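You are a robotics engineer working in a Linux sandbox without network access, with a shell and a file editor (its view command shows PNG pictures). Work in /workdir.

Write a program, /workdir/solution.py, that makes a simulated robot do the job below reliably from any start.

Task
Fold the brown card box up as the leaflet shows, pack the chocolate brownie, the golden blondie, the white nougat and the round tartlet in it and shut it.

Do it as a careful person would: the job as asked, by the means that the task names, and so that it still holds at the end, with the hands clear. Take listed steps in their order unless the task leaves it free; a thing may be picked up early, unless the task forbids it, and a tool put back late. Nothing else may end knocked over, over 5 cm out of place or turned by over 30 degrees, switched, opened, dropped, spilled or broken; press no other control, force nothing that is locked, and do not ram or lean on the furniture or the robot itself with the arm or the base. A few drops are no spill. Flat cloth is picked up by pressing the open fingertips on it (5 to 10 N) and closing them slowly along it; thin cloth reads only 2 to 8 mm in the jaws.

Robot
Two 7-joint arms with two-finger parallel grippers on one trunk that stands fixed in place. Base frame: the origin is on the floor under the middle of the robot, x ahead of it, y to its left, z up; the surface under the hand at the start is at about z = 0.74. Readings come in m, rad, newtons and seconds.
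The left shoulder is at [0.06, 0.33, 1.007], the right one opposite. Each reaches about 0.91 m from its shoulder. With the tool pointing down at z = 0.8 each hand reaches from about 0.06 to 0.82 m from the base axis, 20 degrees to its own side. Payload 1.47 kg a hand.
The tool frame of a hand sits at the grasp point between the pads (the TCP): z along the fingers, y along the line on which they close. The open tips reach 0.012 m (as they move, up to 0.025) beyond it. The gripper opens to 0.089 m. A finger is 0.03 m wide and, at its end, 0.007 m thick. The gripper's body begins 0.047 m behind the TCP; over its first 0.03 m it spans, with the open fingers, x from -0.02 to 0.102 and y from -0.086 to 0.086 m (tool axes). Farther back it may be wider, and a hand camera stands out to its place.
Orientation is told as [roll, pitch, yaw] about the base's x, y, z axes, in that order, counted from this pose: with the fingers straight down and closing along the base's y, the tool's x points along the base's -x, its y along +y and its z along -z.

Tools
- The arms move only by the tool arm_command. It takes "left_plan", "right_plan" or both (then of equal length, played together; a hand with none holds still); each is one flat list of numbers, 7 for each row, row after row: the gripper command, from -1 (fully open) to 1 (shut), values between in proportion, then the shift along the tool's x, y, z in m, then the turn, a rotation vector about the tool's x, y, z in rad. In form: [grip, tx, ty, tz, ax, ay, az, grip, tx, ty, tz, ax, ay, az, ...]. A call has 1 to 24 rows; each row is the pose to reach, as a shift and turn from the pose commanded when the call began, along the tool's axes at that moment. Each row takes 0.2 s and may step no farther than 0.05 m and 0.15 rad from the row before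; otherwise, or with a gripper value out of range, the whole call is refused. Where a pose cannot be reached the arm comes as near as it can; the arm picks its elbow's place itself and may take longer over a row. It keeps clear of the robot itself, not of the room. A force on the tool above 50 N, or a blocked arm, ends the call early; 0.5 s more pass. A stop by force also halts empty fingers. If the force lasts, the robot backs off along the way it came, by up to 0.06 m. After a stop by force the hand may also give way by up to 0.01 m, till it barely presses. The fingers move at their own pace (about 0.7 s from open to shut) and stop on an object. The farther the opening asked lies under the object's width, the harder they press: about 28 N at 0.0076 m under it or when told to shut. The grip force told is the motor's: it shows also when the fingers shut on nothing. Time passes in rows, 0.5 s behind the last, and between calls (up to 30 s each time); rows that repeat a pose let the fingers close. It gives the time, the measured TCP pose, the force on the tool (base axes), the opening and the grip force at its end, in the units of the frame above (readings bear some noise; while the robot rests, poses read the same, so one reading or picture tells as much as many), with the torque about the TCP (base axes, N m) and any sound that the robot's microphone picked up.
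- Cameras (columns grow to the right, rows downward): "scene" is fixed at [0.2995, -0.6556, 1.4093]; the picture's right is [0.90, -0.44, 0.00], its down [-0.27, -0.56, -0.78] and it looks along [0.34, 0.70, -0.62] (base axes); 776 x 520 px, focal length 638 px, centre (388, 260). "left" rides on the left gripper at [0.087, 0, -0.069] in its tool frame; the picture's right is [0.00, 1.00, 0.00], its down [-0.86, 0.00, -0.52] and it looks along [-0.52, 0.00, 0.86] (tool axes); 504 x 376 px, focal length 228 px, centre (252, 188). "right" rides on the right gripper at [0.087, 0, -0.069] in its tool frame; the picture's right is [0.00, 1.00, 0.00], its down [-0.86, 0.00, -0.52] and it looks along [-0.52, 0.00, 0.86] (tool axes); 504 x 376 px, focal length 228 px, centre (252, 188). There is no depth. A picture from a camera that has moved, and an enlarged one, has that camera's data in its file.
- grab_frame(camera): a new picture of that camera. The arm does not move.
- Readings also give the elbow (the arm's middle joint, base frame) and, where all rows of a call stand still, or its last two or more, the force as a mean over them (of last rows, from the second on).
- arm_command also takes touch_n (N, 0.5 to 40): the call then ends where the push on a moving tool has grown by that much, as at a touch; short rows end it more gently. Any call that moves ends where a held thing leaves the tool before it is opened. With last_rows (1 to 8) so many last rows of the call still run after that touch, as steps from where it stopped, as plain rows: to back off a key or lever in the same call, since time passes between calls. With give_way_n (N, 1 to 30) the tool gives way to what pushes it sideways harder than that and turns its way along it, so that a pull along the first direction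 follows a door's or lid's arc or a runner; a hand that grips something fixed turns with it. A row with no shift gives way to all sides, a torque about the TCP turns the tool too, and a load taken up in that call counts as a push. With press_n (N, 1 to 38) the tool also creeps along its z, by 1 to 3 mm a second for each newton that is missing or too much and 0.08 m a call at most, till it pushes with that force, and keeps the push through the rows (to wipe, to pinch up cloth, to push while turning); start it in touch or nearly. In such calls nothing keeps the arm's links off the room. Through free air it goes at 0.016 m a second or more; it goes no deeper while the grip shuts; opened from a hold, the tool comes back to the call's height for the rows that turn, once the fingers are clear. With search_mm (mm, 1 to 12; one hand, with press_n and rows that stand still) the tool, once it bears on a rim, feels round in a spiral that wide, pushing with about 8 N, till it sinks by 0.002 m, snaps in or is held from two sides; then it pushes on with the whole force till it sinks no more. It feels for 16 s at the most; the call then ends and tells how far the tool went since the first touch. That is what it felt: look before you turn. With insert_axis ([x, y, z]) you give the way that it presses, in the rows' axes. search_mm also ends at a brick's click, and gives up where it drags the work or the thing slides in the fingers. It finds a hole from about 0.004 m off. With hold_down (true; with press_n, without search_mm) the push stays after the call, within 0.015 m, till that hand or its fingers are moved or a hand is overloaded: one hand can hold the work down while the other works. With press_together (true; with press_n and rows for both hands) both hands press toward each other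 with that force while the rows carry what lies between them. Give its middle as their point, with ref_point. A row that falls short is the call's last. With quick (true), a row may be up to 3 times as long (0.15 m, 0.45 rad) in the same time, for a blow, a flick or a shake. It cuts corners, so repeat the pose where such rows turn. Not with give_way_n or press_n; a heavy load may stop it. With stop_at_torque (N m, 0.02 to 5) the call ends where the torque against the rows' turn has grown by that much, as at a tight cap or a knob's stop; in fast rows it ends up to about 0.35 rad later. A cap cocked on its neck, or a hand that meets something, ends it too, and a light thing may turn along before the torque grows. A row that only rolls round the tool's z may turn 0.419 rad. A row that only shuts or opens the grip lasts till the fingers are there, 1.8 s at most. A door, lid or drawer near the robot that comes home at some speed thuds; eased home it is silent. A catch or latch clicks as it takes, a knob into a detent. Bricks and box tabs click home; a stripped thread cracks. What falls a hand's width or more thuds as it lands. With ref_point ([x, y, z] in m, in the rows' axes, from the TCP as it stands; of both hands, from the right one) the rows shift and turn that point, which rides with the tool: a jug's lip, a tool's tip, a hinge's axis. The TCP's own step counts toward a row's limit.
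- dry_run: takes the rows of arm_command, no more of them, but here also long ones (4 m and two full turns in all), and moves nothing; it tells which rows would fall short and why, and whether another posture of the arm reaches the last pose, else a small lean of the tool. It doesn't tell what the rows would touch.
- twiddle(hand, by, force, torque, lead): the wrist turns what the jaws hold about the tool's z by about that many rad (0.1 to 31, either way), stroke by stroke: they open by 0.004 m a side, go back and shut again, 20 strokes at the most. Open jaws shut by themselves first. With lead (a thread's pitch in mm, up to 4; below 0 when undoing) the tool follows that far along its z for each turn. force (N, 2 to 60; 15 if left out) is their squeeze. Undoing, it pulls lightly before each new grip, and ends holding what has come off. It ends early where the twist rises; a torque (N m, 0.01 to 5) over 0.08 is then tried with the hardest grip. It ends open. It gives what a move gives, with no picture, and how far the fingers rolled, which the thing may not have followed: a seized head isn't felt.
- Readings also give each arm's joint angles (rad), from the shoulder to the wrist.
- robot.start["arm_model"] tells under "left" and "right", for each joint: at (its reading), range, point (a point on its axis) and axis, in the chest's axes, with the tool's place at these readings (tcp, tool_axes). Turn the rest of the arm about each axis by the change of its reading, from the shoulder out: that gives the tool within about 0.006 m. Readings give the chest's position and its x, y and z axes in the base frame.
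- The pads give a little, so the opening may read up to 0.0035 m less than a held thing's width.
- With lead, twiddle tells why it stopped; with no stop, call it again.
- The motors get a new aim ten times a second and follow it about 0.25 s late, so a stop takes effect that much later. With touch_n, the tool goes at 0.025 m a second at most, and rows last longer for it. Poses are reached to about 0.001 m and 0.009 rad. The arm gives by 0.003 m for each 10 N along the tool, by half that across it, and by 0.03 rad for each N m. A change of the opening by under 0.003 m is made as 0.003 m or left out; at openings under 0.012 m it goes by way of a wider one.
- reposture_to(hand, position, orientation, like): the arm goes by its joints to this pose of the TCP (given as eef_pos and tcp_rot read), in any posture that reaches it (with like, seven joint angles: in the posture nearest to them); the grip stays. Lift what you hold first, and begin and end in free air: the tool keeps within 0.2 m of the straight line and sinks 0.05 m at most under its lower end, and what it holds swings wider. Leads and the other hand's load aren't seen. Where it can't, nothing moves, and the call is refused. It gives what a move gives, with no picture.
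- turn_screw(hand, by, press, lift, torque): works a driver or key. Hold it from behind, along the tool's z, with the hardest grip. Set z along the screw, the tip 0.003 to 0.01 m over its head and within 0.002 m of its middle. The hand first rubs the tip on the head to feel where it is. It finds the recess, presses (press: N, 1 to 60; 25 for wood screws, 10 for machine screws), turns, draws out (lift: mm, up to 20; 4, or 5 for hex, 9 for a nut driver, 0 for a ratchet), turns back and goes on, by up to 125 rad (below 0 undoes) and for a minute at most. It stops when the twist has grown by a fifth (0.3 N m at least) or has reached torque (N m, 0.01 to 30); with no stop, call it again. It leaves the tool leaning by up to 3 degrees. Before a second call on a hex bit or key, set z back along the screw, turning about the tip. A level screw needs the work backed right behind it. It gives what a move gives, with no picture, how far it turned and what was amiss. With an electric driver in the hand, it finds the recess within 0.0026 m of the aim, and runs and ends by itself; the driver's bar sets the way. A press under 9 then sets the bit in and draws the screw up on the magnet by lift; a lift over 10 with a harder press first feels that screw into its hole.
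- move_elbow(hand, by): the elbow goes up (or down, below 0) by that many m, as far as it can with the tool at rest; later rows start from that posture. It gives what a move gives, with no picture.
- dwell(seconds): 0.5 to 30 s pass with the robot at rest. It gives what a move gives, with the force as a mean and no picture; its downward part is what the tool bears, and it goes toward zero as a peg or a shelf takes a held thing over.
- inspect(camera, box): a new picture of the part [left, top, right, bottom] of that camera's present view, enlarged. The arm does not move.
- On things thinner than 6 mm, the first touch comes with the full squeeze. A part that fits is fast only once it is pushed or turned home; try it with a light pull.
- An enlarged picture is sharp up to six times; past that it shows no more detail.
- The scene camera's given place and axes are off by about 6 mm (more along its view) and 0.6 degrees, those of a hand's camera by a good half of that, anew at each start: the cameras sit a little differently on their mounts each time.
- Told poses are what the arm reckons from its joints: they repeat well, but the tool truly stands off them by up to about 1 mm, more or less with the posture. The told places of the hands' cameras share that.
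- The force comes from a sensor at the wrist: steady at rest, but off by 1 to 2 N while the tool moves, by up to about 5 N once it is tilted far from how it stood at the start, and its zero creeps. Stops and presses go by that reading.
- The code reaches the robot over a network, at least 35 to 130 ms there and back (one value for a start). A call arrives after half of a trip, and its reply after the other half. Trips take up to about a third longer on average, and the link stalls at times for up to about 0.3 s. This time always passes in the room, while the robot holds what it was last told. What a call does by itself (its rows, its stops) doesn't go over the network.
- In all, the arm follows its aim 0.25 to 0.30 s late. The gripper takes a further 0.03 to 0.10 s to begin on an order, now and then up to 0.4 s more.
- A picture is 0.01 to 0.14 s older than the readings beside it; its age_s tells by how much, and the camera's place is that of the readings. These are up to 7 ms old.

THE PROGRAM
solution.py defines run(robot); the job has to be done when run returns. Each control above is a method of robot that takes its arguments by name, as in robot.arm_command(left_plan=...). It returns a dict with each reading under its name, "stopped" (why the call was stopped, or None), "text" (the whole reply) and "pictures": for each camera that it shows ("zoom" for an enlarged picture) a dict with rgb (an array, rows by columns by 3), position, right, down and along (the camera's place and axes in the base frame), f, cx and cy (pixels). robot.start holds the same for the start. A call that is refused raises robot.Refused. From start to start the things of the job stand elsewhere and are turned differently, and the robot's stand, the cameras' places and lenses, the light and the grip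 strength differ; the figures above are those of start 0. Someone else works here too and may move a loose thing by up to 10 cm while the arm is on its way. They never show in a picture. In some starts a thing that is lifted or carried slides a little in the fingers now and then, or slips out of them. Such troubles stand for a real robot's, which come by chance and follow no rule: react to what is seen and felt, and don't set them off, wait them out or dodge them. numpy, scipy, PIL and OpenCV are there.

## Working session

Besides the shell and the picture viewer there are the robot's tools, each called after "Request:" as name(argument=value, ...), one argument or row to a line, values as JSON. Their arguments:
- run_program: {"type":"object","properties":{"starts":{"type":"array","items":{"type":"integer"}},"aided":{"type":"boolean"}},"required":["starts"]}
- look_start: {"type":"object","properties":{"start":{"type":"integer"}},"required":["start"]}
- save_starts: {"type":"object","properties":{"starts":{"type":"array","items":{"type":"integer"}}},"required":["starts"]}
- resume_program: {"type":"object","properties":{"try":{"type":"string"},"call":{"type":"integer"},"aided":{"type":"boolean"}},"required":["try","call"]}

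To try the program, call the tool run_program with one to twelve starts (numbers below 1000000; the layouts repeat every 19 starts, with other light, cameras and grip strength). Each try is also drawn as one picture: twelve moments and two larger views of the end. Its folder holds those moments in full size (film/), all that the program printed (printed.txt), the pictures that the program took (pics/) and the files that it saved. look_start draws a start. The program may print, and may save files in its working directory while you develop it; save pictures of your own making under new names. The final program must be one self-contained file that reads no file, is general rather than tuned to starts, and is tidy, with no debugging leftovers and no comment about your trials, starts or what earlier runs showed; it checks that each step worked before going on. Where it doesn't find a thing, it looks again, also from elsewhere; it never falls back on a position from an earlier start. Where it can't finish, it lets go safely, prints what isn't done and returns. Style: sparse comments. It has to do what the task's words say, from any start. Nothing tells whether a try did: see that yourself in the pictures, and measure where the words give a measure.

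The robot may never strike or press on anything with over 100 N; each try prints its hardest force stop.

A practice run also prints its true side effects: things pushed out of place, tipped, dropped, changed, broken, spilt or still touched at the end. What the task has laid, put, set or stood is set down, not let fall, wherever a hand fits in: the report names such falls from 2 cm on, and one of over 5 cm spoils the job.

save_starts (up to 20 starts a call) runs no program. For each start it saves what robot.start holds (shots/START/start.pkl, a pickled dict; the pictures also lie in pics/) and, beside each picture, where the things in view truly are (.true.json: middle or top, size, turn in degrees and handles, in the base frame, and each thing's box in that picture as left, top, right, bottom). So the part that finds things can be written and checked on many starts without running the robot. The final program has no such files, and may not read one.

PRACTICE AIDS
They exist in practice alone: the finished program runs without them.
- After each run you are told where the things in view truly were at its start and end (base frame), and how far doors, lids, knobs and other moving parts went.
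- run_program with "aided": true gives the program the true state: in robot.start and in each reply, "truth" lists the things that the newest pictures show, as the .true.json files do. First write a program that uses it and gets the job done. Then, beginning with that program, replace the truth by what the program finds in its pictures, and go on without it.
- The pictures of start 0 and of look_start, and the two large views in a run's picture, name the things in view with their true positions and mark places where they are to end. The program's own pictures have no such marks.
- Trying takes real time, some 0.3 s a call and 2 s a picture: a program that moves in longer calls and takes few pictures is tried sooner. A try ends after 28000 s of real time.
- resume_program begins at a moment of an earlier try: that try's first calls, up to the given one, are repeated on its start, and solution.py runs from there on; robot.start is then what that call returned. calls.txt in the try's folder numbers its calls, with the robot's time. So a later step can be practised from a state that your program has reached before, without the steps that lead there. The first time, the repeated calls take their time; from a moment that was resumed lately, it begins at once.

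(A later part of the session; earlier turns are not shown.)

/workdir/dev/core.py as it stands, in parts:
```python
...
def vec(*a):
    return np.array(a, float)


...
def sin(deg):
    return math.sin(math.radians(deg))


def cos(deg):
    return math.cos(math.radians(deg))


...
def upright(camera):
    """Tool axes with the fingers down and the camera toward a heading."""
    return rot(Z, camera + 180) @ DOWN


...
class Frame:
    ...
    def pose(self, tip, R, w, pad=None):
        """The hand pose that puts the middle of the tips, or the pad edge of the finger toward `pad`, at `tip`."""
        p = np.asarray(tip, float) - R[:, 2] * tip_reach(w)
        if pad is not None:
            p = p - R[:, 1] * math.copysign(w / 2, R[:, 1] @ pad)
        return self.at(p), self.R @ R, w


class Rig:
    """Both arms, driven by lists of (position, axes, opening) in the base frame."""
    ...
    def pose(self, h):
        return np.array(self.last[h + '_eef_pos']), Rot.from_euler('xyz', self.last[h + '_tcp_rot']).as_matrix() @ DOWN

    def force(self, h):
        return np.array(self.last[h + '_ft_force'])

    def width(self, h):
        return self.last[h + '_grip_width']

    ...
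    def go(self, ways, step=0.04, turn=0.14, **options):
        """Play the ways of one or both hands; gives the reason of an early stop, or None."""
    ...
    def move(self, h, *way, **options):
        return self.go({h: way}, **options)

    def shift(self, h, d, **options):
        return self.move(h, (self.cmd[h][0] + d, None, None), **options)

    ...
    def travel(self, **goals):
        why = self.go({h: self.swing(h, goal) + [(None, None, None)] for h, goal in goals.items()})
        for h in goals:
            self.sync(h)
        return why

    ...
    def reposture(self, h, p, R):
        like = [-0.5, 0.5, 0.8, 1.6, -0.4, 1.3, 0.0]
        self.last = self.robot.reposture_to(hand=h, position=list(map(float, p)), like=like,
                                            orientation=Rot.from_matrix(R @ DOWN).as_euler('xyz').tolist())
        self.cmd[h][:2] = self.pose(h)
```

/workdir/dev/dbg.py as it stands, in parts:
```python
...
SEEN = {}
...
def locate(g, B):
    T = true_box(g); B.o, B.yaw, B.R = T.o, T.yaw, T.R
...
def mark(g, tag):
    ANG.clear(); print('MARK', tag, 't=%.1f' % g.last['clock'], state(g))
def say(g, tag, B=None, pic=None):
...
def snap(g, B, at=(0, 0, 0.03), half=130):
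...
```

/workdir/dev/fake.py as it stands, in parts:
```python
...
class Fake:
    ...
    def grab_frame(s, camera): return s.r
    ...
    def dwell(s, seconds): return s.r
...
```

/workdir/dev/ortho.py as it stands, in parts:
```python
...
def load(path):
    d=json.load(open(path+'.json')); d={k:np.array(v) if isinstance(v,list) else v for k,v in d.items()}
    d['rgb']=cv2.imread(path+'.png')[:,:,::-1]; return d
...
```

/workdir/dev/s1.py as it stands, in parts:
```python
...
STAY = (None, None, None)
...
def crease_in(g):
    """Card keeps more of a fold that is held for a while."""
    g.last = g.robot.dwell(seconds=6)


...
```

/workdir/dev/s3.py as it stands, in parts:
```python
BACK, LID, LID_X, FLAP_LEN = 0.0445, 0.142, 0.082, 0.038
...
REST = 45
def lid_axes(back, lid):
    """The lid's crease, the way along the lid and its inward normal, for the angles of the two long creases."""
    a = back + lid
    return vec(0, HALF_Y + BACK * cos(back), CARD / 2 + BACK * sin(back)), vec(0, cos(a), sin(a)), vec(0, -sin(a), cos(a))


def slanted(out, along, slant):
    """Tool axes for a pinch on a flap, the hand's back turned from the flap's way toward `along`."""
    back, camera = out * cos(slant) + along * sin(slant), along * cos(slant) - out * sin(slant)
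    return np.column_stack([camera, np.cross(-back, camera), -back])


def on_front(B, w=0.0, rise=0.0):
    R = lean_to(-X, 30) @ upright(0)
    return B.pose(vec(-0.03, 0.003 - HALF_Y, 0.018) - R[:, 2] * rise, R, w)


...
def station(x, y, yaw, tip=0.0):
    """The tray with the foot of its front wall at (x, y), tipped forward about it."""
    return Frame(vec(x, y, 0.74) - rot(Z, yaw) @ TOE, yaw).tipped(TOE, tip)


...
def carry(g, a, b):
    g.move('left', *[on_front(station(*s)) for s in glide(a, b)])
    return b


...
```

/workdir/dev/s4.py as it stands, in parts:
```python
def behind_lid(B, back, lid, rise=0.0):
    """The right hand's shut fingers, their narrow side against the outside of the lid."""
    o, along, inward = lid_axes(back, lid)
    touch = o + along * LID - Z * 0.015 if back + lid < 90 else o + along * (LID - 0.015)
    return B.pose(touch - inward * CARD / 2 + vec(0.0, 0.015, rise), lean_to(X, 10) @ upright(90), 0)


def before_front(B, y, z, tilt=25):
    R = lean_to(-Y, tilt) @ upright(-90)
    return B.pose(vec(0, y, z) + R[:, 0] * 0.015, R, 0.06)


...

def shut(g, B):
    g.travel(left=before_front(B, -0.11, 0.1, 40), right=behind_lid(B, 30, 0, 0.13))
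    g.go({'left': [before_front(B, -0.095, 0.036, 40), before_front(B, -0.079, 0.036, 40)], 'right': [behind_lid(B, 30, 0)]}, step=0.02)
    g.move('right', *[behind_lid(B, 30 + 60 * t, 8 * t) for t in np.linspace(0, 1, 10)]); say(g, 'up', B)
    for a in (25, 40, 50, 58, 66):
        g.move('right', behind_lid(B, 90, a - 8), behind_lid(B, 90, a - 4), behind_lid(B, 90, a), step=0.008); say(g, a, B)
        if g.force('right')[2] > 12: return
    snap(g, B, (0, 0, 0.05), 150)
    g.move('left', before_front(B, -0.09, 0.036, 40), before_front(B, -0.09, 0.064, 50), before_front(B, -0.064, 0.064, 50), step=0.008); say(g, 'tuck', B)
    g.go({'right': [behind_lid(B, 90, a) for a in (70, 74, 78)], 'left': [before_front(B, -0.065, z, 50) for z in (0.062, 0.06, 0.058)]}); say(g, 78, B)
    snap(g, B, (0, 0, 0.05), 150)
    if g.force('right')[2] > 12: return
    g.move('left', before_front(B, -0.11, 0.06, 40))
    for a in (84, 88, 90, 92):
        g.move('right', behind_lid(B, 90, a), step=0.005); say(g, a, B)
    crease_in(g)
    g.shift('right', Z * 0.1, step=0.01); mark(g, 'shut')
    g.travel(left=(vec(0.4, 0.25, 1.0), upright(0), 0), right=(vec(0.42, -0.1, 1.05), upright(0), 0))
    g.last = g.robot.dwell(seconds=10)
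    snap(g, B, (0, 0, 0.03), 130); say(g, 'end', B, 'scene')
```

Request:
resume_program(
  try="037_start0",
  call=164,
  aided=true,
)

```text
start 0: the program ran to its end; ended at 481 s after 54 calls; force stops 0; side effects: none; picture: runs/040_start0/film.png
truly, at the start (base frame, m): brown card box middle [0.552, -0.172, 0.741], turned -98.0 degrees; chocolate brownie middle [0.665, 0.176, 0.76], turned 151.0 degrees; brown card box inside top [0.553, -0.172, 0.743], turned -98.0 degrees; golden blondie middle [0.589, 0.224, 0.76], turned 141.0 degrees; white nougat middle [0.617, 0.1, 0.76], turned 144.0 degrees; round tartlet middle [0.541, 0.148, 0.76], turned 147.0 degrees; square board middle [0.603, 0.162, 0.745], turned 147.0 degrees; brown card box inner wall middle [0.403, -0.151, 0.741], turned to 0.0 degrees (shut 90.0, open 0.0); brown card box wall top middle [0.428, -0.154, 0.741], turned to -0.0 degrees (shut 90.0, open 0.0); brown card box left front ear middle [0.466, -0.05, 0.741], turned to -0.0 degrees (shut 90.0, open 0.0); brown card box front wall middle [0.453, -0.158, 0.741], turned to -0.0 degrees (shut 90.0, open 0.0); brown card box right front ear middle [0.436, -0.266, 0.741], turned to -0.0 degrees (shut 90.0, open 0.0); brown card box left side middle [0.567, -0.063, 0.741], turned to 0.0 degrees (shut 90.0, open 0.0); brown card box right side middle [0.537, -0.28, 0.741], turned to 0.0 degrees (shut 90.0, open 0.0); brown card box left back ear middle [0.664, -0.077, 0.741], turned to 0.0 degrees (shut 90.0, open 0.0); brown card box back wall middle [0.65, -0.185, 0.741], turned to -0.0 degrees (shut 90.0, open 0.0)
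truly, at the end (base frame, m): brown card box middle [0.491, -0.188, 0.741], turned -95.0 degrees; chocolate brownie middle [0.665, 0.176, 0.76], turned 151.0 degrees; brown card box inside top [0.493, -0.189, 0.743], turned -95.0 degrees; golden blondie middle [0.589, 0.224, 0.76], turned 141.0 degrees; white nougat middle [0.617, 0.1, 0.76], turned 144.0 degrees; round tartlet middle [0.541, 0.148, 0.76], turned 147.0 degrees; brown card box lid flap middle [0.553, -0.194, 0.932], turned to -3.1 degrees (shut 90.0, open 0.0); brown card box left lid wing middle [0.566, -0.112, 0.844], turned to 87.5 degrees (shut 90.0, open 0.0); brown card box lid middle [0.576, -0.196, 0.846], turned to 54.7 degrees (shut 90.0, open 0.0); brown card box wall top middle [0.418, -0.182, 0.787], turned to 74.8 degrees (shut 90.0, open 0.0); brown card box left front ear middle [0.423, -0.124, 0.764], turned to 89.6 degrees (shut 90.0, open 0.0); brown card box inner wall middle [0.422, -0.182, 0.766], turned to 104.0 degrees (shut 90.0, open 0.0); brown card box left side middle [0.499, -0.102, 0.764], turned to 89.1 degrees (shut 90.0, open 0.0); brown card box front wall middle [0.415, -0.182, 0.764], turned to 89.6 degrees (shut 90.0, open 0.0); brown card box right lid wing middle [0.552, -0.277, 0.844], turned to 87.3 degrees (shut 90.0, open 0.0); brown card box right front ear middle [0.413, -0.24, 0.764], turned to 89.6 degrees (shut 90.0, open 0.0)
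truly, parts that move: brown card box inner wall turns from 90 (shut) to 0 (open) degrees: 0 at the start, 0 to 104 on the way, 104 at the end; brown card box wall top turns from 90 (shut) to 0 (open) degrees: -0 at the start, -0 to 78.9 on the way, 74.8 at the end; brown card box left front ear turns from 90 (shut) to 0 (open) degrees: -0 at the start, -0 to 89.6 on the way, 89.6 at the end; brown card box front wall turns from 90 (shut) to 0 (open) degrees: -0 at the start, -0 to 90 on the way, 89.6 at the end; brown card box right front ear turns from 90 (shut) to 0 (open) degrees: -0 at the start, -0 to 89.6 on the way, 89.6 at the end; brown card box left side turns from 90 (shut) to 0 (open) degrees: 0 at the start, 0 to 89.1 on the way, 89.1 at the end; brown card box right side turns from 90 (shut) to 0 (open) degrees: 0 at the start, 0 to 89.1 on the way, 89.1 at the end; brown card box left back ear turns from 90 (shut) to 0 (open) degrees: 0 at the start, 0 to 95.7 on the way, 88.5 at the end
clamped: fw=90 iw=104 lbe=96 lfe=90 ls=89 lf=79 rbe=94 rfe=90 rlw=73 wt=77 box[0.483, -0.161, 0.785] -100.0 35 |l F[-1 -2  6] e[-1  0  1] w10 
0.04 16.7
105: rlw=98 |l F[-2  1  8] e[-1  0  1] w10 |r F[ 0 -2  0] e[0 0 0] w38 
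130: bw=46 rlw=124 box[0.483, -0.162, 0.785] -100.0 35 |l F[ 0 -2  5] e[0 0 1] w10 
155: rlw=148 box[0.483, -0.161, 0.785] -100.0 35 |l F[ 0 -1  6] e[0 0 1] w10 |r F[ 0 -2 -1] e[0 1 1] w37 
set: rlw=85 rs=89 box[0.484, -0.161, 0.785] -100.0 35 |l F[ 0 -1  6] e[0 1 1] w10 
clamped: llw=73 box[0.484, -0.244, 0.788] -84.0 38 |l F[-1 -1  5] e[1 1 1] w10 |r F[ 0 -3 -1] e[1 0 0] w40 
0.0403 16.6
105: llw=98 |l F[-1 -1  6] e[1 1 1] w10 |r F[ 1 -2 -1] e[1 0 0] w38 
130: bw=48 llw=124 lid=-2 |l F[-1 -1  5] e[1 1 1] w10 
155: llw=149 box[0.484, -0.244, 0.789] -84.0 38 |l F[ 0 -1  5] e[1 0 1] w10 
set: llw=86 box[0.483, -0.244, 0.788] -85.0 38 |l F[ 0 -2  5] e[1 0 1] w10 
MARK free t=428.0 bw=40 fw=90 iw=104 lbe=96 lfe=90 ls=89 lf=79 rfe=90 rlw=85 rs=89 wt=75 box[0.498, -0.188, 0.741] -95.0 0
up: llw=86 lid=7 box[0.498, -0.188, 0.743] -95.0 1 
25: lid=23 
40: lid=38 box[0.498, -0.188, 0.744] -95.0 2 
50: lid=49 box[0.499, -0.187, 0.744] -95.0 2 
58: lid=57 box[0.498, -0.188, 0.744] -95.0 2 
66: lid=65 box[0.498, -0.187, 0.743] -95.0 1 
tuck: bw=91 rbe=94 box[0.497, -0.187, 0.741] -95.0 0 |l F[ 0 -2  0] e[0 0 1] w60 
   MOVED in go 35 ['right', 'left'] [0.5, -0.188, 0.741] -95.0
78: bw=89 lid=75 lf=57 rlw=87 box[0.5, -0.188, 0.741] -95.0 0 |l F[-1 -9 -8] e[ 0 -7 -7] w60 |r F[ 1  7 11] e[0 7 8] w0 
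   MOVED in go 36 ['left'] [0.497, -0.188, 0.741] -95.0
84: bw=91 lid=83 lf=52 box[0.496, -0.188, 0.741] -95.0 0 
88: lid=87 lf=27 |r F[ 2 -1  6] e[-1  2  3] w0 
90: bw=88 lid=89 lf=16 |r F[ 2 -1 10] e[-1  3  5] w0 
92: lid=91 lf=-24 |r F[ 2 -2 12] e[-1  3  6] w0 
   MOVED in go 41 ['right'] [0.492, -0.188, 0.741] -95.0
MARK shut t=463.6 bw=81 fw=90 iw=104 lfe=90 llw=88 ls=89 lid=63 lf=-5 rbe=89 rfe=90 rlw=87 rs=89 wt=75 box[0.492, -0.188, 0.741] -95.0 0
end: lid=55 box[0.491, -0.188, 0.741] -95.0 0
```

```bash
cd /workdir
grep -n "inspect\|dwell" runs/040_start0/calls.txt | tail -6; sed -n 192,206p runs/040_start0/calls.txt
cat > dev/r8.py <<'E'


def run(robot):
    g = Rig(robot)
    g.last = {**g.last, 'truth': robot.grab_frame(camera='scene')['truth']}
    B = Frame((0.498, -0.188, 0.74), -95)
    g.cmd['left'][2] = 0.06
    g.move('right', behind_lid(B, 90, 69), behind_lid(B, 90, 72), step=0.006); say(g, 72, B)
    def guide(a):
        o, along, _ = lid_axes(90, a)
        y, z = (o + along * LID)[1:]
        return before_front(B, y - 0.0025, max(z - 0.023, 0.056), 25)
    g.move('left', before_front(B, -0.095, 0.036, 40), before_front(B, -0.095, 0.067, 25), guide(72), step=0.008); say(g, 'tuck', B)
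    g.go({'right': [behind_lid(B, 90, a) for a in (74, 76, 78, 80)], 'left': [guide(a) for a in (74, 76, 78, 80)]}); say(g, 80, B)
    snap(g, B, (0, 0, 0.05), 150)
    g.move('left', before_front(B, -0.11, 0.06, 25))
    for a in (84, 87, 89, 91, 93):
        g.move('right', behind_lid(B, 90, a), step=0.005); say(g, a, B)
    crease_in(g)
    g.shift('right', Z * 0.1, step=0.01); mark(g, 'shut')
    g.travel(left=(vec(0.4, 0.25, 1.0), upright(0), 0), right=(vec(0.42, -0.1, 1.05), upright(0), 0))
    g.last = g.robot.dwell(seconds=10)
    snap(g, B, (0, 0, 0.03), 130); say(g, 'end', B, 'scene')
E
dev/mk.sh dev/core.py dev/dbg.py dev/s0.py dev/s1.py dev/s2.py dev/s3.py dev/s4.py dev/r8.py
```

```text
187:187 413.2 s dwell
203:203 445.6 s inspect
206:206 449.3 s inspect
212:212 460.8 s dwell
216:216 480.8 s dwell
217:217 480.9 s inspect
192 425.2 s arm_command
193 428.0 s arm_command
194 431.9 s arm_command
195 434.1 s arm_command
196 436.7 s arm_command
197 438.7 s arm_command
198 440.5 s arm_command
199 442.1 s arm_command
200 443.7 s arm_command
201 445.4 s arm_command
202 445.4 s grab_frame
203 445.6 s inspect
204 448.0 s arm_command
205 449.2 s arm_command
206 449.3 s inspect
```

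Request:
resume_program(
  try="040_start0",
  call=201,
  aided=true,
)

```text
start 0: the program ran to its end; ended at 484 s after 19 calls; force stops 0; side effects: none; picture: runs/041_start0/film.png
truly, at the start (base frame, m): brown card box middle [0.552, -0.172, 0.741], turned -98.0 degrees; chocolate brownie middle [0.665, 0.176, 0.76], turned 151.0 degrees; brown card box inside top [0.553, -0.172, 0.743], turned -98.0 degrees; golden blondie middle [0.589, 0.224, 0.76], turned 141.0 degrees; white nougat middle [0.617, 0.1, 0.76], turned 144.0 degrees; round tartlet middle [0.541, 0.148, 0.76], turned 147.0 degrees; square board middle [0.603, 0.162, 0.745], turned 147.0 degrees; brown card box inner wall middle [0.403, -0.151, 0.741], turned to 0.0 degrees (shut 90.0, open 0.0); brown card box wall top middle [0.428, -0.154, 0.741], turned to -0.0 degrees (shut 90.0, open 0.0); brown card box left front ear middle [0.466, -0.05, 0.741], turned to -0.0 degrees (shut 90.0, open 0.0); brown card box front wall middle [0.453, -0.158, 0.741], turned to -0.0 degrees (shut 90.0, open 0.0); brown card box right front ear middle [0.436, -0.266, 0.741], turned to -0.0 degrees (shut 90.0, open 0.0); brown card box left side middle [0.567, -0.063, 0.741], turned to 0.0 degrees (shut 90.0, open 0.0); brown card box right side middle [0.537, -0.28, 0.741], turned to 0.0 degrees (shut 90.0, open 0.0); brown card box left back ear middle [0.664, -0.077, 0.741], turned to 0.0 degrees (shut 90.0, open 0.0); brown card box back wall middle [0.65, -0.185, 0.741], turned to -0.0 degrees (shut 90.0, open 0.0)
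truly, at the end (base frame, m): brown card box middle [0.496, -0.188, 0.741], turned -95.0 degrees; chocolate brownie middle [0.665, 0.176, 0.76], turned 151.0 degrees; brown card box inside top [0.498, -0.188, 0.743], turned -95.0 degrees; golden blondie middle [0.589, 0.224, 0.76], turned 141.0 degrees; white nougat middle [0.617, 0.1, 0.76], turned 144.0 degrees; round tartlet middle [0.541, 0.148, 0.76], turned 147.0 degrees; brown card box lid flap middle [0.556, -0.194, 0.931], turned to -4.3 degrees (shut 90.0, open 0.0); brown card box left lid wing middle [0.571, -0.112, 0.843], turned to 87.5 degrees (shut 90.0, open 0.0); brown card box wall top middle [0.423, -0.181, 0.787], turned to 75.0 degrees (shut 90.0, open 0.0); brown card box lid middle [0.58, -0.196, 0.845], turned to 55.5 degrees (shut 90.0, open 0.0); brown card box inner wall middle [0.427, -0.181, 0.766], turned to 103.8 degrees (shut 90.0, open 0.0); brown card box front wall middle [0.42, -0.181, 0.764], turned to 89.6 degrees (shut 90.0, open 0.0); brown card box left side middle [0.505, -0.102, 0.764], turned to 89.3 degrees (shut 90.0, open 0.0); brown card box right lid wing middle [0.555, -0.277, 0.843], turned to 87.3 degrees (shut 90.0, open 0.0); brown card box right front ear middle [0.418, -0.239, 0.764], turned to 89.6 degrees (shut 90.0, open 0.0); brown card box left back ear middle [0.576, -0.134, 0.764], turned to 88.6 degrees (shut 90.0, open 0.0)
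truly, parts that move: brown card box inner wall turns from 90 (shut) to 0 (open) degrees: 0 at the start, 0 to 103.8 on the way, 103.8 at the end; brown card box wall top turns from 90 (shut) to 0 (open) degrees: -0 at the start, -0 to 77.1 on the way, 75 at the end; brown card box left front ear turns from 90 (shut) to 0 (open) degrees: -0 at the start, -0 to -0 on the way, -0 at the end; brown card box front wall turns from 90 (shut) to 0 (open) degrees: -0 at the start, -0 to 89.9 on the way, 89.6 at the end; brown card box right front ear turns from 90 (shut) to 0 (open) degrees: -0 at the start, -0 to 89.6 on the way, 89.6 at the end; brown card box left side turns from 90 (shut) to 0 (open) degrees: 0 at the start, 0 to 89.3 on the way, 89.3 at the end; brown card box right side turns from 90 (shut) to 0 (open) degrees: 0 at the start, 0 to 89.3 on the way, 89.3 at the end; brown card box left back ear turns from 90 (shut) to 0 (open) degrees: 0 at the start, 0 to 95.6 on the way, 88.6 at the end
72: bw=91 fw=90 iw=104 llw=87 ls=89 lid=72 lf=79 rbe=94 rlw=87 rs=89 wt=75 box[0.498, -0.188, 0.741] -95.0 0 
   MOVED in go 2 ['left'] [0.504, -0.19, 0.741] -95.0
tuck: lf=86 box[0.504, -0.19, 0.741] -95.0 0 |l F[ 0 -7  1] e[ 2 -4  0] w60 |r F[1 6 0] e[1 3 1] w0 
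80: bw=88 lid=79 lf=75 box[0.505, -0.19, 0.741] -95.0 0 |l F[ 1 -5 -3] e[ 1 -2  1] w60 |r F[ 1  7 10] e[1 7 9] w0 
   MOVED in go 4 ['left'] [0.502, -0.189, 0.742] -95.0
84: bw=91 lid=83 lf=54 rfe=90 box[0.502, -0.189, 0.741] -95.0 0 |r F[2 0 2] e[0 0 1] w0 
87: lid=85 lf=38 |r F[ 2 -1  6] e[0 1 3] w0 
89: lid=88 lf=19 |r F[3 0 7] e[0 2 4] w0 
91: bw=88 lid=91 lf=-11 |r F[ 1 -1 11] e[0 3 5] w0 
93: lid=92 lf=-44 |r F[ 3 -3 14] e[0 2 7] w0 
   MOVED in go 10 ['right'] [0.497, -0.188, 0.741] -95.0
MARK shut t=466.7 bw=82 fw=90 iw=104 llw=88 ls=89 lid=64 lf=-6 rfe=90 rlw=87 rs=89 wt=75 box[0.497, -0.188, 0.741] -95.0 0
end: lbe=89 lid=56 box[0.496, -0.188, 0.741] -95.0 0
```

```bash
cd /workdir && cat > dev/r8.py <<'E'


def run(robot):
    g = Rig(robot)
    g.last = {**g.last, 'truth': robot.grab_frame(camera='scene')['truth']}
    B = Frame((0.498, -0.188, 0.74), -95)
    g.cmd['left'][2] = 0.06
    g.move('right', behind_lid(B, 90, 69), behind_lid(B, 90, 73), step=0.006); say(g, 73, B)
    g.move('left', before_front(B, -0.095, 0.036, 40), before_front(B, -0.095, 0.060, 15), before_front(B, -0.066, 0.060, 15), step=0.008); say(g, 'tuck', B)
    for i in range(9):
        g.shift('left', B.R @ Y * 0.003, step=0.003); say(g, i, B)
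        if SEEN['lid flap']['now'] > 101: break
    for i in range(3):
        g.go({'right': [(g.cmd['right'][0] - Z * 0.005, None, None)], 'left': [(g.cmd['left'][0] - Z * 0.001 - B.R @ Y * 0.001, None, None)]}); say(g, 'down', B)
    snap(g, B, (0, 0, 0.05), 150)
    g.shift('left', -B.R @ Y * 0.05, step=0.008)
    locate(g, B)
    for a in (84, 87, 89, 91, 93):
        g.move('right', behind_lid(B, 90, a), step=0.005); say(g, a, B)
    crease_in(g)
    g.shift('right', Z * 0.1, step=0.01); mark(g, 'shut')
    g.travel(left=(vec(0.4, 0.25, 1.0), upright(0), 0), right=(vec(0.42, -0.1, 1.05), upright(0), 0))
    g.last = g.robot.dwell(seconds=10)
    snap(g, B, (0, 0, 0.03), 130); say(g, 'end', B, 'scene')
E
dev/mk.sh dev/core.py dev/dbg.py dev/s0.py dev/s1.py dev/s2.py dev/s3.py dev/s4.py dev/r8.py
```

```text
(no output)
```

Request:
resume_program(
  try="040_start0",
  call=201,
  aided=true,
)

```text
start 0: the program ran to its end; ended at 495 s after 30 calls; force stops 0; side effects: none; picture: runs/042_start0/film.png
truly, at the start (base frame, m): brown card box middle [0.552, -0.172, 0.741], turned -98.0 degrees; chocolate brownie middle [0.665, 0.176, 0.76], turned 151.0 degrees; brown card box inside top [0.553, -0.172, 0.743], turned -98.0 degrees; golden blondie middle [0.589, 0.224, 0.76], turned 141.0 degrees; white nougat middle [0.617, 0.1, 0.76], turned 144.0 degrees; round tartlet middle [0.541, 0.148, 0.76], turned 147.0 degrees; square board middle [0.603, 0.162, 0.745], turned 147.0 degrees; brown card box inner wall middle [0.403, -0.151, 0.741], turned to 0.0 degrees (shut 90.0, open 0.0); brown card box wall top middle [0.428, -0.154, 0.741], turned to -0.0 degrees (shut 90.0, open 0.0); brown card box left front ear middle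 [0.466, -0.05, 0.741], turned to -0.0 degrees (shut 90.0, open 0.0); brown card box front wall middle [0.453, -0.158, 0.741], turned to -0.0 degrees (shut 90.0, open 0.0); brown card box right front ear middle [0.436, -0.266, 0.741], turned to -0.0 degrees (shut 90.0, open 0.0); brown card box left side middle [0.567, -0.063, 0.741], turned to 0.0 degrees (shut 90.0, open 0.0); brown card box right side middle [0.537, -0.28, 0.741], turned to 0.0 degrees (shut 90.0, open 0.0); brown card box left back ear middle [0.664, -0.077, 0.741], turned to 0.0 degrees (shut 90.0, open 0.0); brown card box back wall middle [0.65, -0.185, 0.741], turned to -0.0 degrees (shut 90.0, open 0.0)
truly, at the end (base frame, m): brown card box middle [0.483, -0.188, 0.741], turned -95.0 degrees; chocolate brownie middle [0.665, 0.176, 0.76], turned 151.0 degrees; brown card box inside top [0.485, -0.188, 0.743], turned -95.0 degrees; golden blondie middle [0.589, 0.224, 0.76], turned 141.0 degrees; white nougat middle [0.617, 0.1, 0.76], turned 144.0 degrees; round tartlet middle [0.541, 0.148, 0.76], turned 147.0 degrees; brown card box lid flap middle [0.542, -0.193, 0.931], turned to -4.9 degrees (shut 90.0, open 0.0); brown card box left lid wing middle [0.557, -0.111, 0.843], turned to 87.5 degrees (shut 90.0, open 0.0); brown card box lid middle [0.566, -0.195, 0.845], turned to 55.6 degrees (shut 90.0, open 0.0); brown card box wall top middle [0.41, -0.181, 0.787], turned to 75.0 degrees (shut 90.0, open 0.0); brown card box left side middle [0.491, -0.101, 0.764], turned to 89.3 degrees (shut 90.0, open 0.0); brown card box inner wall middle [0.414, -0.181, 0.766], turned to 103.8 degrees (shut 90.0, open 0.0); brown card box front wall middle [0.407, -0.181, 0.764], turned to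 89.6 degrees (shut 90.0, open 0.0); brown card box right lid wing middle [0.542, -0.276, 0.843], turned to 87.3 degrees (shut 90.0, open 0.0); brown card box right front ear middle [0.405, -0.239, 0.764], turned to 89.6 degrees (shut 90.0, open 0.0); brown card box left back ear middle [0.562, -0.133, 0.764], turned to 88.6 degrees (shut 90.0, open 0.0)
truly, parts that move: brown card box inner wall turns from 90 (shut) to 0 (open) degrees: 0 at the start, 0 to 103.8 on the way, 103.8 at the end; brown card box wall top turns from 90 (shut) to 0 (open) degrees: -0 at the start, -0 to 75 on the way, 75 at the end; brown card box left front ear turns from 90 (shut) to 0 (open) degrees: -0 at the start, -0 to -0 on the way, -0 at the end; brown card box front wall turns from 90 (shut) to 0 (open) degrees: -0 at the start, -0 to 89.6 on the way, 89.6 at the end; brown card box right front ear turns from 90 (shut) to 0 (open) degrees: -0 at the start, -0 to 89.6 on the way, 89.6 at the end; brown card box left side turns from 90 (shut) to 0 (open) degrees: 0 at the start, 0 to 89.3 on the way, 89.3 at the end; brown card box right side turns from 90 (shut) to 0 (open) degrees: 0 at the start, 0 to 89.3 on the way, 89.3 at the end; brown card box left back ear turns from 90 (shut) to 0 (open) degrees: 0 at the start, 0 to 88.6 on the way, 88.6 at the end
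t hand out of reach, approached as far as the arm can: row 1 (row 1: the arm would meet the other arm; short by 0.003 m and 0.0 rad)
1:  |l F[-1 -5  1] e[0 0 0] w60 |r F[1 4 0] e[1 2 1] w0 
   SHORT: left hand out of reach, approached as far as the arm can: row 1 (row 1: the arm would meet the other arm; short by 0.003 m and 0.0 rad)
2:  |l F[-1 -5  1] e[0 0 0] w60 |r F[2 4 0] e[1 2 1] w0 
   SHORT: left hand out of reach, approached as far as the arm can: row 1 (row 1: the arm would meet the other arm; short by 0.003 m and 0.0 rad)
3:  |l F[-1 -5  1] e[0 0 0] w60 |r F[2 4 0] e[1 2 1] w0 
   SHORT: left hand out of reach, approached as far as the arm can: row 1 (row 1: the arm would meet the other arm; short by 0.003 m and 0.0 rad)
4:  |l F[-1 -5  1] e[0 0 0] w60 |r F[1 4 0] e[1 2 1] w0 
   SHORT: left hand out of reach, approached as far as the arm can: row 1 (row 1: the arm would meet the other arm; short by 0.003 m and 0.0 rad)
5:  |l F[-1 -5  1] e[0 0 0] w60 |r F[1 4 0] e[1 2 1] w0 
   SHORT: left hand out of reach, approached as far as the arm can: row 1 (row 1: the arm would meet the other arm; short by 0.003 m and 0.0 rad)
6:  |l F[-1 -5  1] e[0 0 0] w60 |r F[2 4 0] e[1 2 1] w0 
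   SHORT: left hand out of reach, approached as far as the arm can: row 1 (row 1: the arm would meet the other arm; short by 0.003 m and 0.0 rad)
7:  |l F[-1 -5  1] e[0 0 0] w60 |r F[1 4 0] e[1 2 1] w0 
   SHORT: left hand out of reach, approached as far as the arm can: row 1 (row 1: the arm would meet the other arm; short by 0.003 m and 0.0 rad)
8:  |l F[-1 -5  1] e[0 0 0] w60 |r F[2 4 0] e[1 2 1] w0 
down:  |l F[ 1 -4 -2] e[-1  0 -3] w60 |r F[1 3 3] e[0 2 2] w0 
down: lid=76 |l F[ 0 -4 -3] e[-1  0 -3] w60 |r F[1 3 4] e[1 2 2] w0 
down: bw=88 lid=78 lf=75 |l F[ 0 -2 -1] e[-1  1 -1] w60 |r F[2 3 9] e[1 4 6] w0 
   MOVED in go 16 ['right'] [0.487, -0.188, 0.741] -95.0
84: bw=91 iw=104 lid=83 lf=55 rbe=94 rfe=90 box[0.487, -0.188, 0.741] -95.0 0 |l F[1 0 1] e[0 2 1] w60 |r F[1 1 2] e[0 0 1] w0 
87: lid=86 lf=38 |l F[1 0 1] e[0 2 1] w60 |r F[ 2 -1  5] e[0 0 2] w0 
89: bw=89 lid=89 lf=19 |l F[1 0 1] e[0 2 1] w60 |r F[2 0 7] e[0 2 3] w0 
91: lid=90 lf=-3 |l F[1 0 1] e[0 2 1] w60 |r F[ 2  0 12] e[0 2 6] w0 
93: lid=92 lf=-44 |l F[0 0 1] e[0 2 1] w60 |r F[ 3 -2 15] e[0 2 6] w0 
   MOVED in go 21 ['right'] [0.483, -0.188, 0.741] -95.0
MARK shut t=477.0 bw=81 fw=90 iw=104 llw=88 ls=89 lid=63 lf=-6 rbe=89 rfe=90 rlw=87 rs=89 wt=75 box[0.483, -0.188, 0.741] -95.0 0
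end: lbe=89 lid=56
```

```bash
cd /workdir
sed -n 186,193p runs/040_start0/calls.txt
python3 - <<'E'
s=open('/workdir/dev/s4.py').read()
b=s.index('def shut')
s=s[:b]+'''def across_tuck(B, back, lid, fold, tool, w=None, off=0.0):
    """Jaws that span the tuck from its crease to its edge, `tool` degrees ahead of the lid."""
    o, along, inward = lid_axes(back, lid)
    up, across = along * cos(tool) + inward * sin(tool), inward * cos(tool) - along * sin(tool)
    span = FLAP_LEN * sin(fold - tool) + float(np.interp(fold - tool, [90, 120, 170], [-0.004, 0, 0.005]))
    middle = o + along * LID + 0.015 * X + across * (max(span, FLAP_LEN * sin(fold - tool)) / 2 - 0.0015)
    return B.pose(middle + up * (FLAP_LEN * cos(fold - tool) - 0.01 + off), slanted(up, X, 8), w or span)


def set_tuck(g, S):
    B = station(*S)
    at = lambda w=None, off=0.0: across_tuck(B, REST - 3, 0, 80, -10, w, off)
    p, R, w = at(0.08, 0.06)
    g.travel(right=(p + Z * 0.02, R, w))
    g.move('right', at(0.08), step=0.025)
    g.move('right', *[at(w) for w in (0.065, 0.05, 0.042, None)], STAY, STAY); say(g, 'clamped'); print(g.width('right'), g.last['right_grip_force'])
    steps = [((*S[:3], S[3] * (1 - t)), (REST - 3 + (85 - REST) * t, 8 * t, 80 + 55 * t, -10 + 55 * t)) for t in np.linspace(0, 1, 14)]
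    g.go({'left': [on_front(station(*s)) for s, _ in steps], 'right': [across_tuck(station(*s), *a) for s, a in steps]}); say(g, 'turned')
    B = station(*S[:3])
    for fold, tool in ((140, 35), (144, 25), (148, 14), (155, 4), (163, 0), (171, 0)):
        g.move('right', across_tuck(B, 82, 8, fold, tool), STAY, step=0.004, turn=0.07); say(g, (fold, tool)); print('     w', g.width('right'), g.last['right_grip_force'])
    crease_in(g)
    g.move('right', *[across_tuck(B, 80, 6, a, 0, w) for a, w in ((160, 0.02), (145, 0.03), (125, 0.042), (110, 0.055), (110, 0.06))])
    g.move('right', across_tuck(B, 65, 0, 110, 0, 0.06), across_tuck(B, 65, 0, 110, 0, 0.06, 0.06), step=0.015); say(g, 'set')


def shut(g, B):
    g.travel(left=before_front(B, -0.11, 0.1, 40), right=behind_lid(B, 30, 0, 0.13))
    g.go({'left': [before_front(B, -0.095, 0.036, 40), before_front(B, -0.079, 0.036, 40)], 'right': [behind_lid(B, 30, 0)]}, step=0.02)
    g.move('right', *[behind_lid(B, 30 + 60 * t, 8 * t) for t in np.linspace(0, 1, 10)]); say(g, 'up', B)
    for a in (25, 40, 50, 60, 70, 78):
        g.move('right', behind_lid(B, 90, a - 8), behind_lid(B, 90, a - 4), behind_lid(B, 90, a), step=0.008); say(g, a, B)
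        if g.force('right')[2] > 12: return
    snap(g, B, (0, 0, 0.05), 150)
    g.move('left', before_front(B, -0.11, 0.06, 40))
    for a in (82, 86, 89, 91, 93):
        g.move('right', behind_lid(B, 90, a), step=0.005); say(g, a, B)
    crease_in(g)
    g.shift('right', Z * 0.1, step=0.01); mark(g, 'shut')
    g.travel(left=(vec(0.4, 0.25, 1.0), upright(0), 0), right=(vec(0.42, -0.1, 1.05), upright(0), 0))
    g.last = g.robot.dwell(seconds=10)
    snap(g, B, (0, 0, 0.03), 130); say(g, 'end', B, 'scene')
'''
open('/workdir/dev/s4.py','w').write(s)
E
cat > dev/r7.py <<'E'


def run(robot):
    g = Rig(robot)
    g.last = {**g.last, 'truth': robot.grab_frame(camera='scene')['truth']}
    S = (0.42, -0.25, -85, 38)
    if g.last['clock'] < 1:
        for h, y in (('left', 0.25), ('right', -0.3)):
            g.reposture(h, (0.45, y, 0.98), upright(0))
        g.travel(left=on_front(station(*S)))
    g.cmd['left'][2] = 0
    g.travel(right=(vec(0.45, -0.25, 1.15), upright(-60), 0.03))
    S = carry(g, S, (0.42, -0.18, -95, 42))
    set_tuck(g, S)
    B = station(*S[:3])
    g.travel(right=(vec(0.6, -0.25, 1.05), upright(0), 0))
    g.move('left', on_front(B, 0.03), STAY, STAY, on_front(B, 0.03, 0.1))
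    mark(g, 'free')
    locate(g, B) if g.last['clock'] > 200 else None
    shut(g, B)
E
dev/mk.sh dev/core.py dev/dbg.py dev/s0.py dev/s1.py dev/s2.py dev/s3.py dev/s4.py dev/r7.py; python3 dev/fake.py 0 0.498 -0.187 -95 | grep -v " w "
```

```text
186 406.6 s arm_command
187 413.2 s dwell
188 416.8 s arm_command
189 418.5 s arm_command
190 419.7 s arm_command
191 422.0 s arm_command
192 425.2 s arm_command
193 428.0 s arm_command
0.034 0.0
   !! set_tuck:682<run:714 REACH right 21mm
   !! run:716 REACH right 14mm
MARK free t=41.1  box[0.498, -0.187, 0.741] -95.0 0
   !! shut:687<run:720 LOW 19
MARK shut t=66.1 
time 72 calls 37
```

```bash
cd /workdir && sed -i 's/across_tuck(B, 65, 0, 110, 0, 0.06), across_tuck(B, 65, 0, 110, 0, 0.06, 0.06)/across_tuck(B, 72, 2, 110, 14, 0.065), across_tuck(B, 72, 2, 110, 14, 0.065, 0.06)/' dev/s4.py && dev/mk.sh dev/core.py dev/dbg.py dev/s0.py dev/s1.py dev/s2.py dev/s3.py dev/s4.py dev/r7.py; python3 dev/fake.py 0 0.498 -0.187 -95 | grep -v " w "
```

```text
0.034 0.0
MARK free t=40.1  box[0.498, -0.187, 0.741] -95.0 0
   !! shut:687<run:720 LOW 19
MARK shut t=65.1 
time 71 calls 37
```

Request:
resume_program(
  try="040_start0",
  call=190,
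  aided=true,
)

```text
start 0: the program ran to its end; ended at 509 s after 42 calls; force stops 0; side effects: none; picture: runs/043_start0/film.png
truly, at the start (base frame, m): brown card box middle [0.552, -0.172, 0.741], turned -98.0 degrees; chocolate brownie middle [0.665, 0.176, 0.76], turned 151.0 degrees; brown card box inside top [0.553, -0.172, 0.743], turned -98.0 degrees; golden blondie middle [0.589, 0.224, 0.76], turned 141.0 degrees; white nougat middle [0.617, 0.1, 0.76], turned 144.0 degrees; round tartlet middle [0.541, 0.148, 0.76], turned 147.0 degrees; square board middle [0.603, 0.162, 0.745], turned 147.0 degrees; brown card box inner wall middle [0.403, -0.151, 0.741], turned to 0.0 degrees (shut 90.0, open 0.0); brown card box wall top middle [0.428, -0.154, 0.741], turned to -0.0 degrees (shut 90.0, open 0.0); brown card box left front ear middle [0.466, -0.05, 0.741], turned to -0.0 degrees (shut 90.0, open 0.0); brown card box front wall middle [0.453, -0.158, 0.741], turned to -0.0 degrees (shut 90.0, open 0.0); brown card box right front ear middle [0.436, -0.266, 0.741], turned to -0.0 degrees (shut 90.0, open 0.0); brown card box left side middle [0.567, -0.063, 0.741], turned to 0.0 degrees (shut 90.0, open 0.0); brown card box right side middle [0.537, -0.28, 0.741], turned to 0.0 degrees (shut 90.0, open 0.0); brown card box left back ear middle [0.664, -0.077, 0.741], turned to 0.0 degrees (shut 90.0, open 0.0); brown card box back wall middle [0.65, -0.185, 0.741], turned to -0.0 degrees (shut 90.0, open 0.0)
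truly, at the end (base frame, m): brown card box middle [0.495, -0.189, 0.742], turned -95.0 degrees; chocolate brownie middle [0.665, 0.176, 0.76], turned 151.0 degrees; brown card box inside top [0.497, -0.189, 0.743], turned -95.0 degrees; golden blondie middle [0.589, 0.224, 0.76], turned 141.0 degrees; white nougat middle [0.617, 0.1, 0.76], turned 144.0 degrees; round tartlet middle [0.541, 0.148, 0.76], turned 147.0 degrees; brown card box lid flap middle [0.543, -0.193, 0.906], turned to 98.9 degrees (shut 90.0, open 0.0); brown card box left lid wing middle [0.569, -0.112, 0.843], turned to 87.6 degrees (shut 90.0, open 0.0); brown card box wall top middle [0.422, -0.182, 0.787], turned to 74.6 degrees (shut 90.0, open 0.0); brown card box lid middle [0.579, -0.196, 0.845], turned to 55.2 degrees (shut 90.0, open 0.0); brown card box inner wall middle [0.426, -0.183, 0.766], turned to 104.2 degrees (shut 90.0, open 0.0); brown card box front wall middle [0.419, -0.182, 0.764], turned to 89.6 degrees (shut 90.0, open 0.0); brown card box left side middle [0.503, -0.102, 0.764], turned to 89.7 degrees (shut 90.0, open 0.0); brown card box right lid wing middle [0.555, -0.277, 0.843], turned to 87.3 degrees (shut 90.0, open 0.0); brown card box right front ear middle [0.417, -0.24, 0.764], turned to 89.6 degrees (shut 90.0, open 0.0); brown card box left back ear middle [0.574, -0.134, 0.764], turned to 88.9 degrees (shut 90.0, open 0.0)
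truly, parts that move: brown card box inner wall turns from 90 (shut) to 0 (open) degrees: 0 at the start, 0 to 104.2 on the way, 104.2 at the end; brown card box wall top turns from 90 (shut) to 0 (open) degrees: -0 at the start, -0 to 77.1 on the way, 74.6 at the end; brown card box left front ear turns from 90 (shut) to 0 (open) degrees: -0 at the start, -0 to -0 on the way, -0 at the end; brown card box front wall turns from 90 (shut) to 0 (open) degrees: -0 at the start, -0 to 90 on the way, 89.6 at the end; brown card box right front ear turns from 90 (shut) to 0 (open) degrees: -0 at the start, -0 to 89.6 on the way, 89.6 at the end; brown card box left side turns from 90 (shut) to 0 (open) degrees: 0 at the start, 0 to 89.7 on the way, 89.7 at the end; brown card box right side turns from 90 (shut) to 0 (open) degrees: 0 at the start, 0 to 89.6 on the way, 89.6 at the end; brown card box left back ear turns from 90 (shut) to 0 (open) degrees: 0 at the start, 0 to 95.6 on the way, 88.9 at the end
clamped: fw=90 iw=104 lbe=96 llw=86 ls=89 lid=-2 lf=79 rlw=85 rs=89 wt=77 box[0.478, -0.187, 0.792] -95.0 42 |l F[-1 -2  7] e[-1 -1  1] w10 
0.0395 16.2
turned: lid=8 lf=134 box[0.499, -0.189, 0.742] -95.0 0 |l F[ 1 -1  9] e[ 1 -1  3] w10 
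(140, 35): lid=11 lf=127 box[0.499, -0.189, 0.741] -95.0 0 |l F[ 1 -1  9] e[ 1 -1  3] w10 |r F[ 1 -2  8] e[4 0 7] w38 
     w 0.0381 9.1
(144, 25): lid=13 lf=130 |l F[ 0 -1 10] e[ 1 -1  3] w10 |r F[ 1 -1  8] e[3 0 7] w37 
     w 0.0372 11.6
(148, 14): lid=10 lf=145 box[0.499, -0.189, 0.742] -95.0 0 |l F[ 0  0 10] e[ 0 -1  2] w10 
     w 0.0297 1.8
(155, 4): bw=81 lf=152 |l F[ 0 -1 10] e[ 0 -1  2] w10 |r F[0 0 0] e[1 0 2] w22 
     w 0.0221 1.9
   STOP: stopped in row 2 (right hand): the held thing left the tool; the commanded pose is now the measured 
(163, 0): lid=7 lf=162 box[0.498, -0.189, 0.742] -95.0 0 |l F[-1 -1  4] e[ 0 -1  2] w10 stopped in row 2 (right hand): the held thing left
     w 0.0143 1.9
(171, 0): lf=167 |l F[-2  2  4] e[ 0 -1  2] w10 
     w 0.0109 2.3
set: bw=38 lf=100 rbe=94 box[0.499, -0.189, 0.742] -95.0 0 |l F[-1  0  1] e[ 0 -1  2] w10 
MARK free t=457.2 bw=38 fw=90 iw=104 lbe=96 ls=89 lf=100 rbe=94 rlw=85 rs=89 wt=75 box[0.498, -0.188, 0.741] -95.0 0
up: bw=90 llw=86 lid=7 box[0.498, -0.189, 0.742] -95.0 1 
25: lid=23 box[0.498, -0.188, 0.743] -95.0 1 
40: lid=38 
50: lid=49 
60: lid=59 box[0.497, -0.188, 0.742] -95.0 1 
70: lid=69 rlw=87 box[0.497, -0.188, 0.741] -95.0 0 
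78: lid=77 
82: lid=82 rfe=90 box[0.496, -0.188, 0.741] -95.0 0 
86: lid=85 
89: lid=88 box[0.495, -0.189, 0.741] -95.0 0 
91: lid=90 |r F[1 0 2] e[0 1 2] w0 
93: lid=92 |r F[ 1 -2  7] e[0 1 2] w0 
MARK shut t=491.8 bw=78 fw=90 iw=104 llw=88 ls=90 lid=61 lf=99 rfe=90 rlw=87 rs=90 wt=75 box[0.495, -0.189, 0.742] -95.0 0
end: lbe=89 lid=55
```

```bash
cd /workdir && cp dev/s4.py dev/old_s4.py
python3 - <<'E'
import json,numpy as np
for s in range(19):
    T={t['name']:t for t in json.load(open(f'/workdir/shots/{s}/pics/000_scene.true.json'))['things']}
    b=T.get('square board'); o=[]
    for n in ('chocolate brownie','golden blondie','white nougat','round tartlet'):
        t=T.get(n)
        if t: o.append(f"{n[6:9]}({t['centre'][0]:.2f},{t['centre'][1]:.2f}) {t['size'][0]*1000:.0f}x{t['size'][1]*1000:.0f}x{t['size'][2]*1000:.0f} r{np.hypot(t['centre'][0]-.06,t['centre'][1]-.33):.2f}")
    print(s, b and b['yaw'], ' '.join(o))
E
```

```text
0 147.0 ate(0.67,0.18) 48x48x20 r0.62  bl(0.59,0.22) 48x48x20 r0.54 nou(0.62,0.10) 48x48x20 r0.60 tar(0.54,0.15) 52x52x20 r0.51
1 -27.0 ate(0.43,0.16) 48x48x20 r0.41  bl(0.51,0.12) 48x48x20 r0.50 nou(0.47,0.24) 48x48x20 r0.42 tar(0.55,0.20) 52x52x20 r0.51
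2 3.0 ate(0.55,0.18) 48x48x20 r0.51  bl(0.64,0.19) 48x48x20 r0.60 nou(0.54,0.27) 48x48x20 r0.49 tar(0.63,0.28) 52x52x20 r0.58
3 -71.0 ate(0.40,0.33) 48x48x20 r0.34  bl(0.43,0.24) 48x48x20 r0.38 nou(0.49,0.36) 48x48x20 r0.43 tar(0.52,0.27) 52x52x20 r0.46
4 -40.0 ate(0.40,0.30) 48x48x20 r0.34  bl(0.47,0.24) 48x48x20 r0.42 nou(0.46,0.37) 48x48x20 r0.40 tar(0.53,0.31) 52x52x20 r0.47
5 30.0 ate(0.61,0.20) 48x48x20 r0.57  bl(0.69,0.24) 48x48x20 r0.63 nou(0.56,0.27) 48x48x20 r0.51 tar(0.64,0.32) 52x52x20 r0.58
6 138.0 ate(0.74,0.23) 48x48x20 r0.69  bl(0.67,0.29) 48x48x20 r0.61 nou(0.68,0.17) 48x48x20 r0.64 tar(0.61,0.23) 52x52x20 r0.56
7 126.0 ate(0.60,0.13) 48x48x20 r0.57  bl(0.54,0.20) 48x48x20 r0.50 nou(0.53,0.08) 48x48x20 r0.53 tar(0.47,0.15) 52x52x20 r0.45
8 53.0 ate(0.55,0.12) 48x48x20 r0.54  bl(0.61,0.19) 48x48x20 r0.57 nou(0.48,0.18) 48x48x20 r0.45 tar(0.54,0.25) 52x52x20 r0.48
9 -133.0 ate(0.44,0.32) 48x48x20 r0.38  bl(0.38,0.25) 48x48x20 r0.33 nou(0.51,0.26) 48x48x20 r0.45 tar(0.45,0.19) 52x52x20 r0.41
10 169.0 ate(0.68,0.22) 48x48x20 r0.62  bl(0.59,0.24) 48x48x20 r0.53 nou(0.66,0.14) 48x48x20 r0.63 tar(0.57,0.15) 52x52x20 r0.54
11 -62.0 ate(0.38,0.18) 48x48x20 r0.35  bl(0.42,0.10) 48x48x20 r0.43 nou(0.46,0.22) 48x48x20 r0.41 tar(0.50,0.14) 52x52x20 r0.48
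12 None ate(0.55,0.06) 48x48x20 r0.56  bl(0.64,0.04) 48x48x20 r0.65 nou(0.58,0.15) 48x48x20 r0.55 tar(0.67,0.12) 52x52x20 r0.64
13 -112.0 ate(0.46,0.21) 48x48x20 r0.42  bl(0.42,0.12) 48x48x20 r0.42 nou(0.54,0.17) 48x48x20 r0.51 tar(0.51,0.09) 52x52x20 r0.51
14 71.0 ate(0.57,0.08) 48x48x20 r0.57  bl(0.60,0.16) 48x48x20 r0.56 nou(0.48,0.11) 48x48x20 r0.48 tar(0.51,0.19) 52x52x20 r0.47
15 63.0 ate(0.58,0.08) 48x48x20 r0.57  bl(0.62,0.16) 48x48x20 r0.58 nou(0.50,0.12) 48x48x20 r0.49 tar(0.54,0.20) 52x52x20 r0.49
16 82.0 ate(0.52,0.05) 48x48x20 r0.54  bl(0.54,0.14) 48x48x20 r0.51 nou(0.43,0.07) 48x48x20 r0.46 tar(0.45,0.16) 52x52x20 r0.42
17 124.0 ate(0.74,0.14) 48x48x20 r0.71  bl(0.69,0.21) 48x48x20 r0.64 nou(0.66,0.09) 48x48x20 r0.65 tar(0.61,0.17) 52x52x20 r0.58
18 -12.0 ate(0.40,0.17) 48x48x20 r0.38  bl(0.49,0.15) 48x48x20 r0.46 nou(0.42,0.26) 48x48x20 r0.37 tar(0.51,0.24) 52x52x20 r0.46
```

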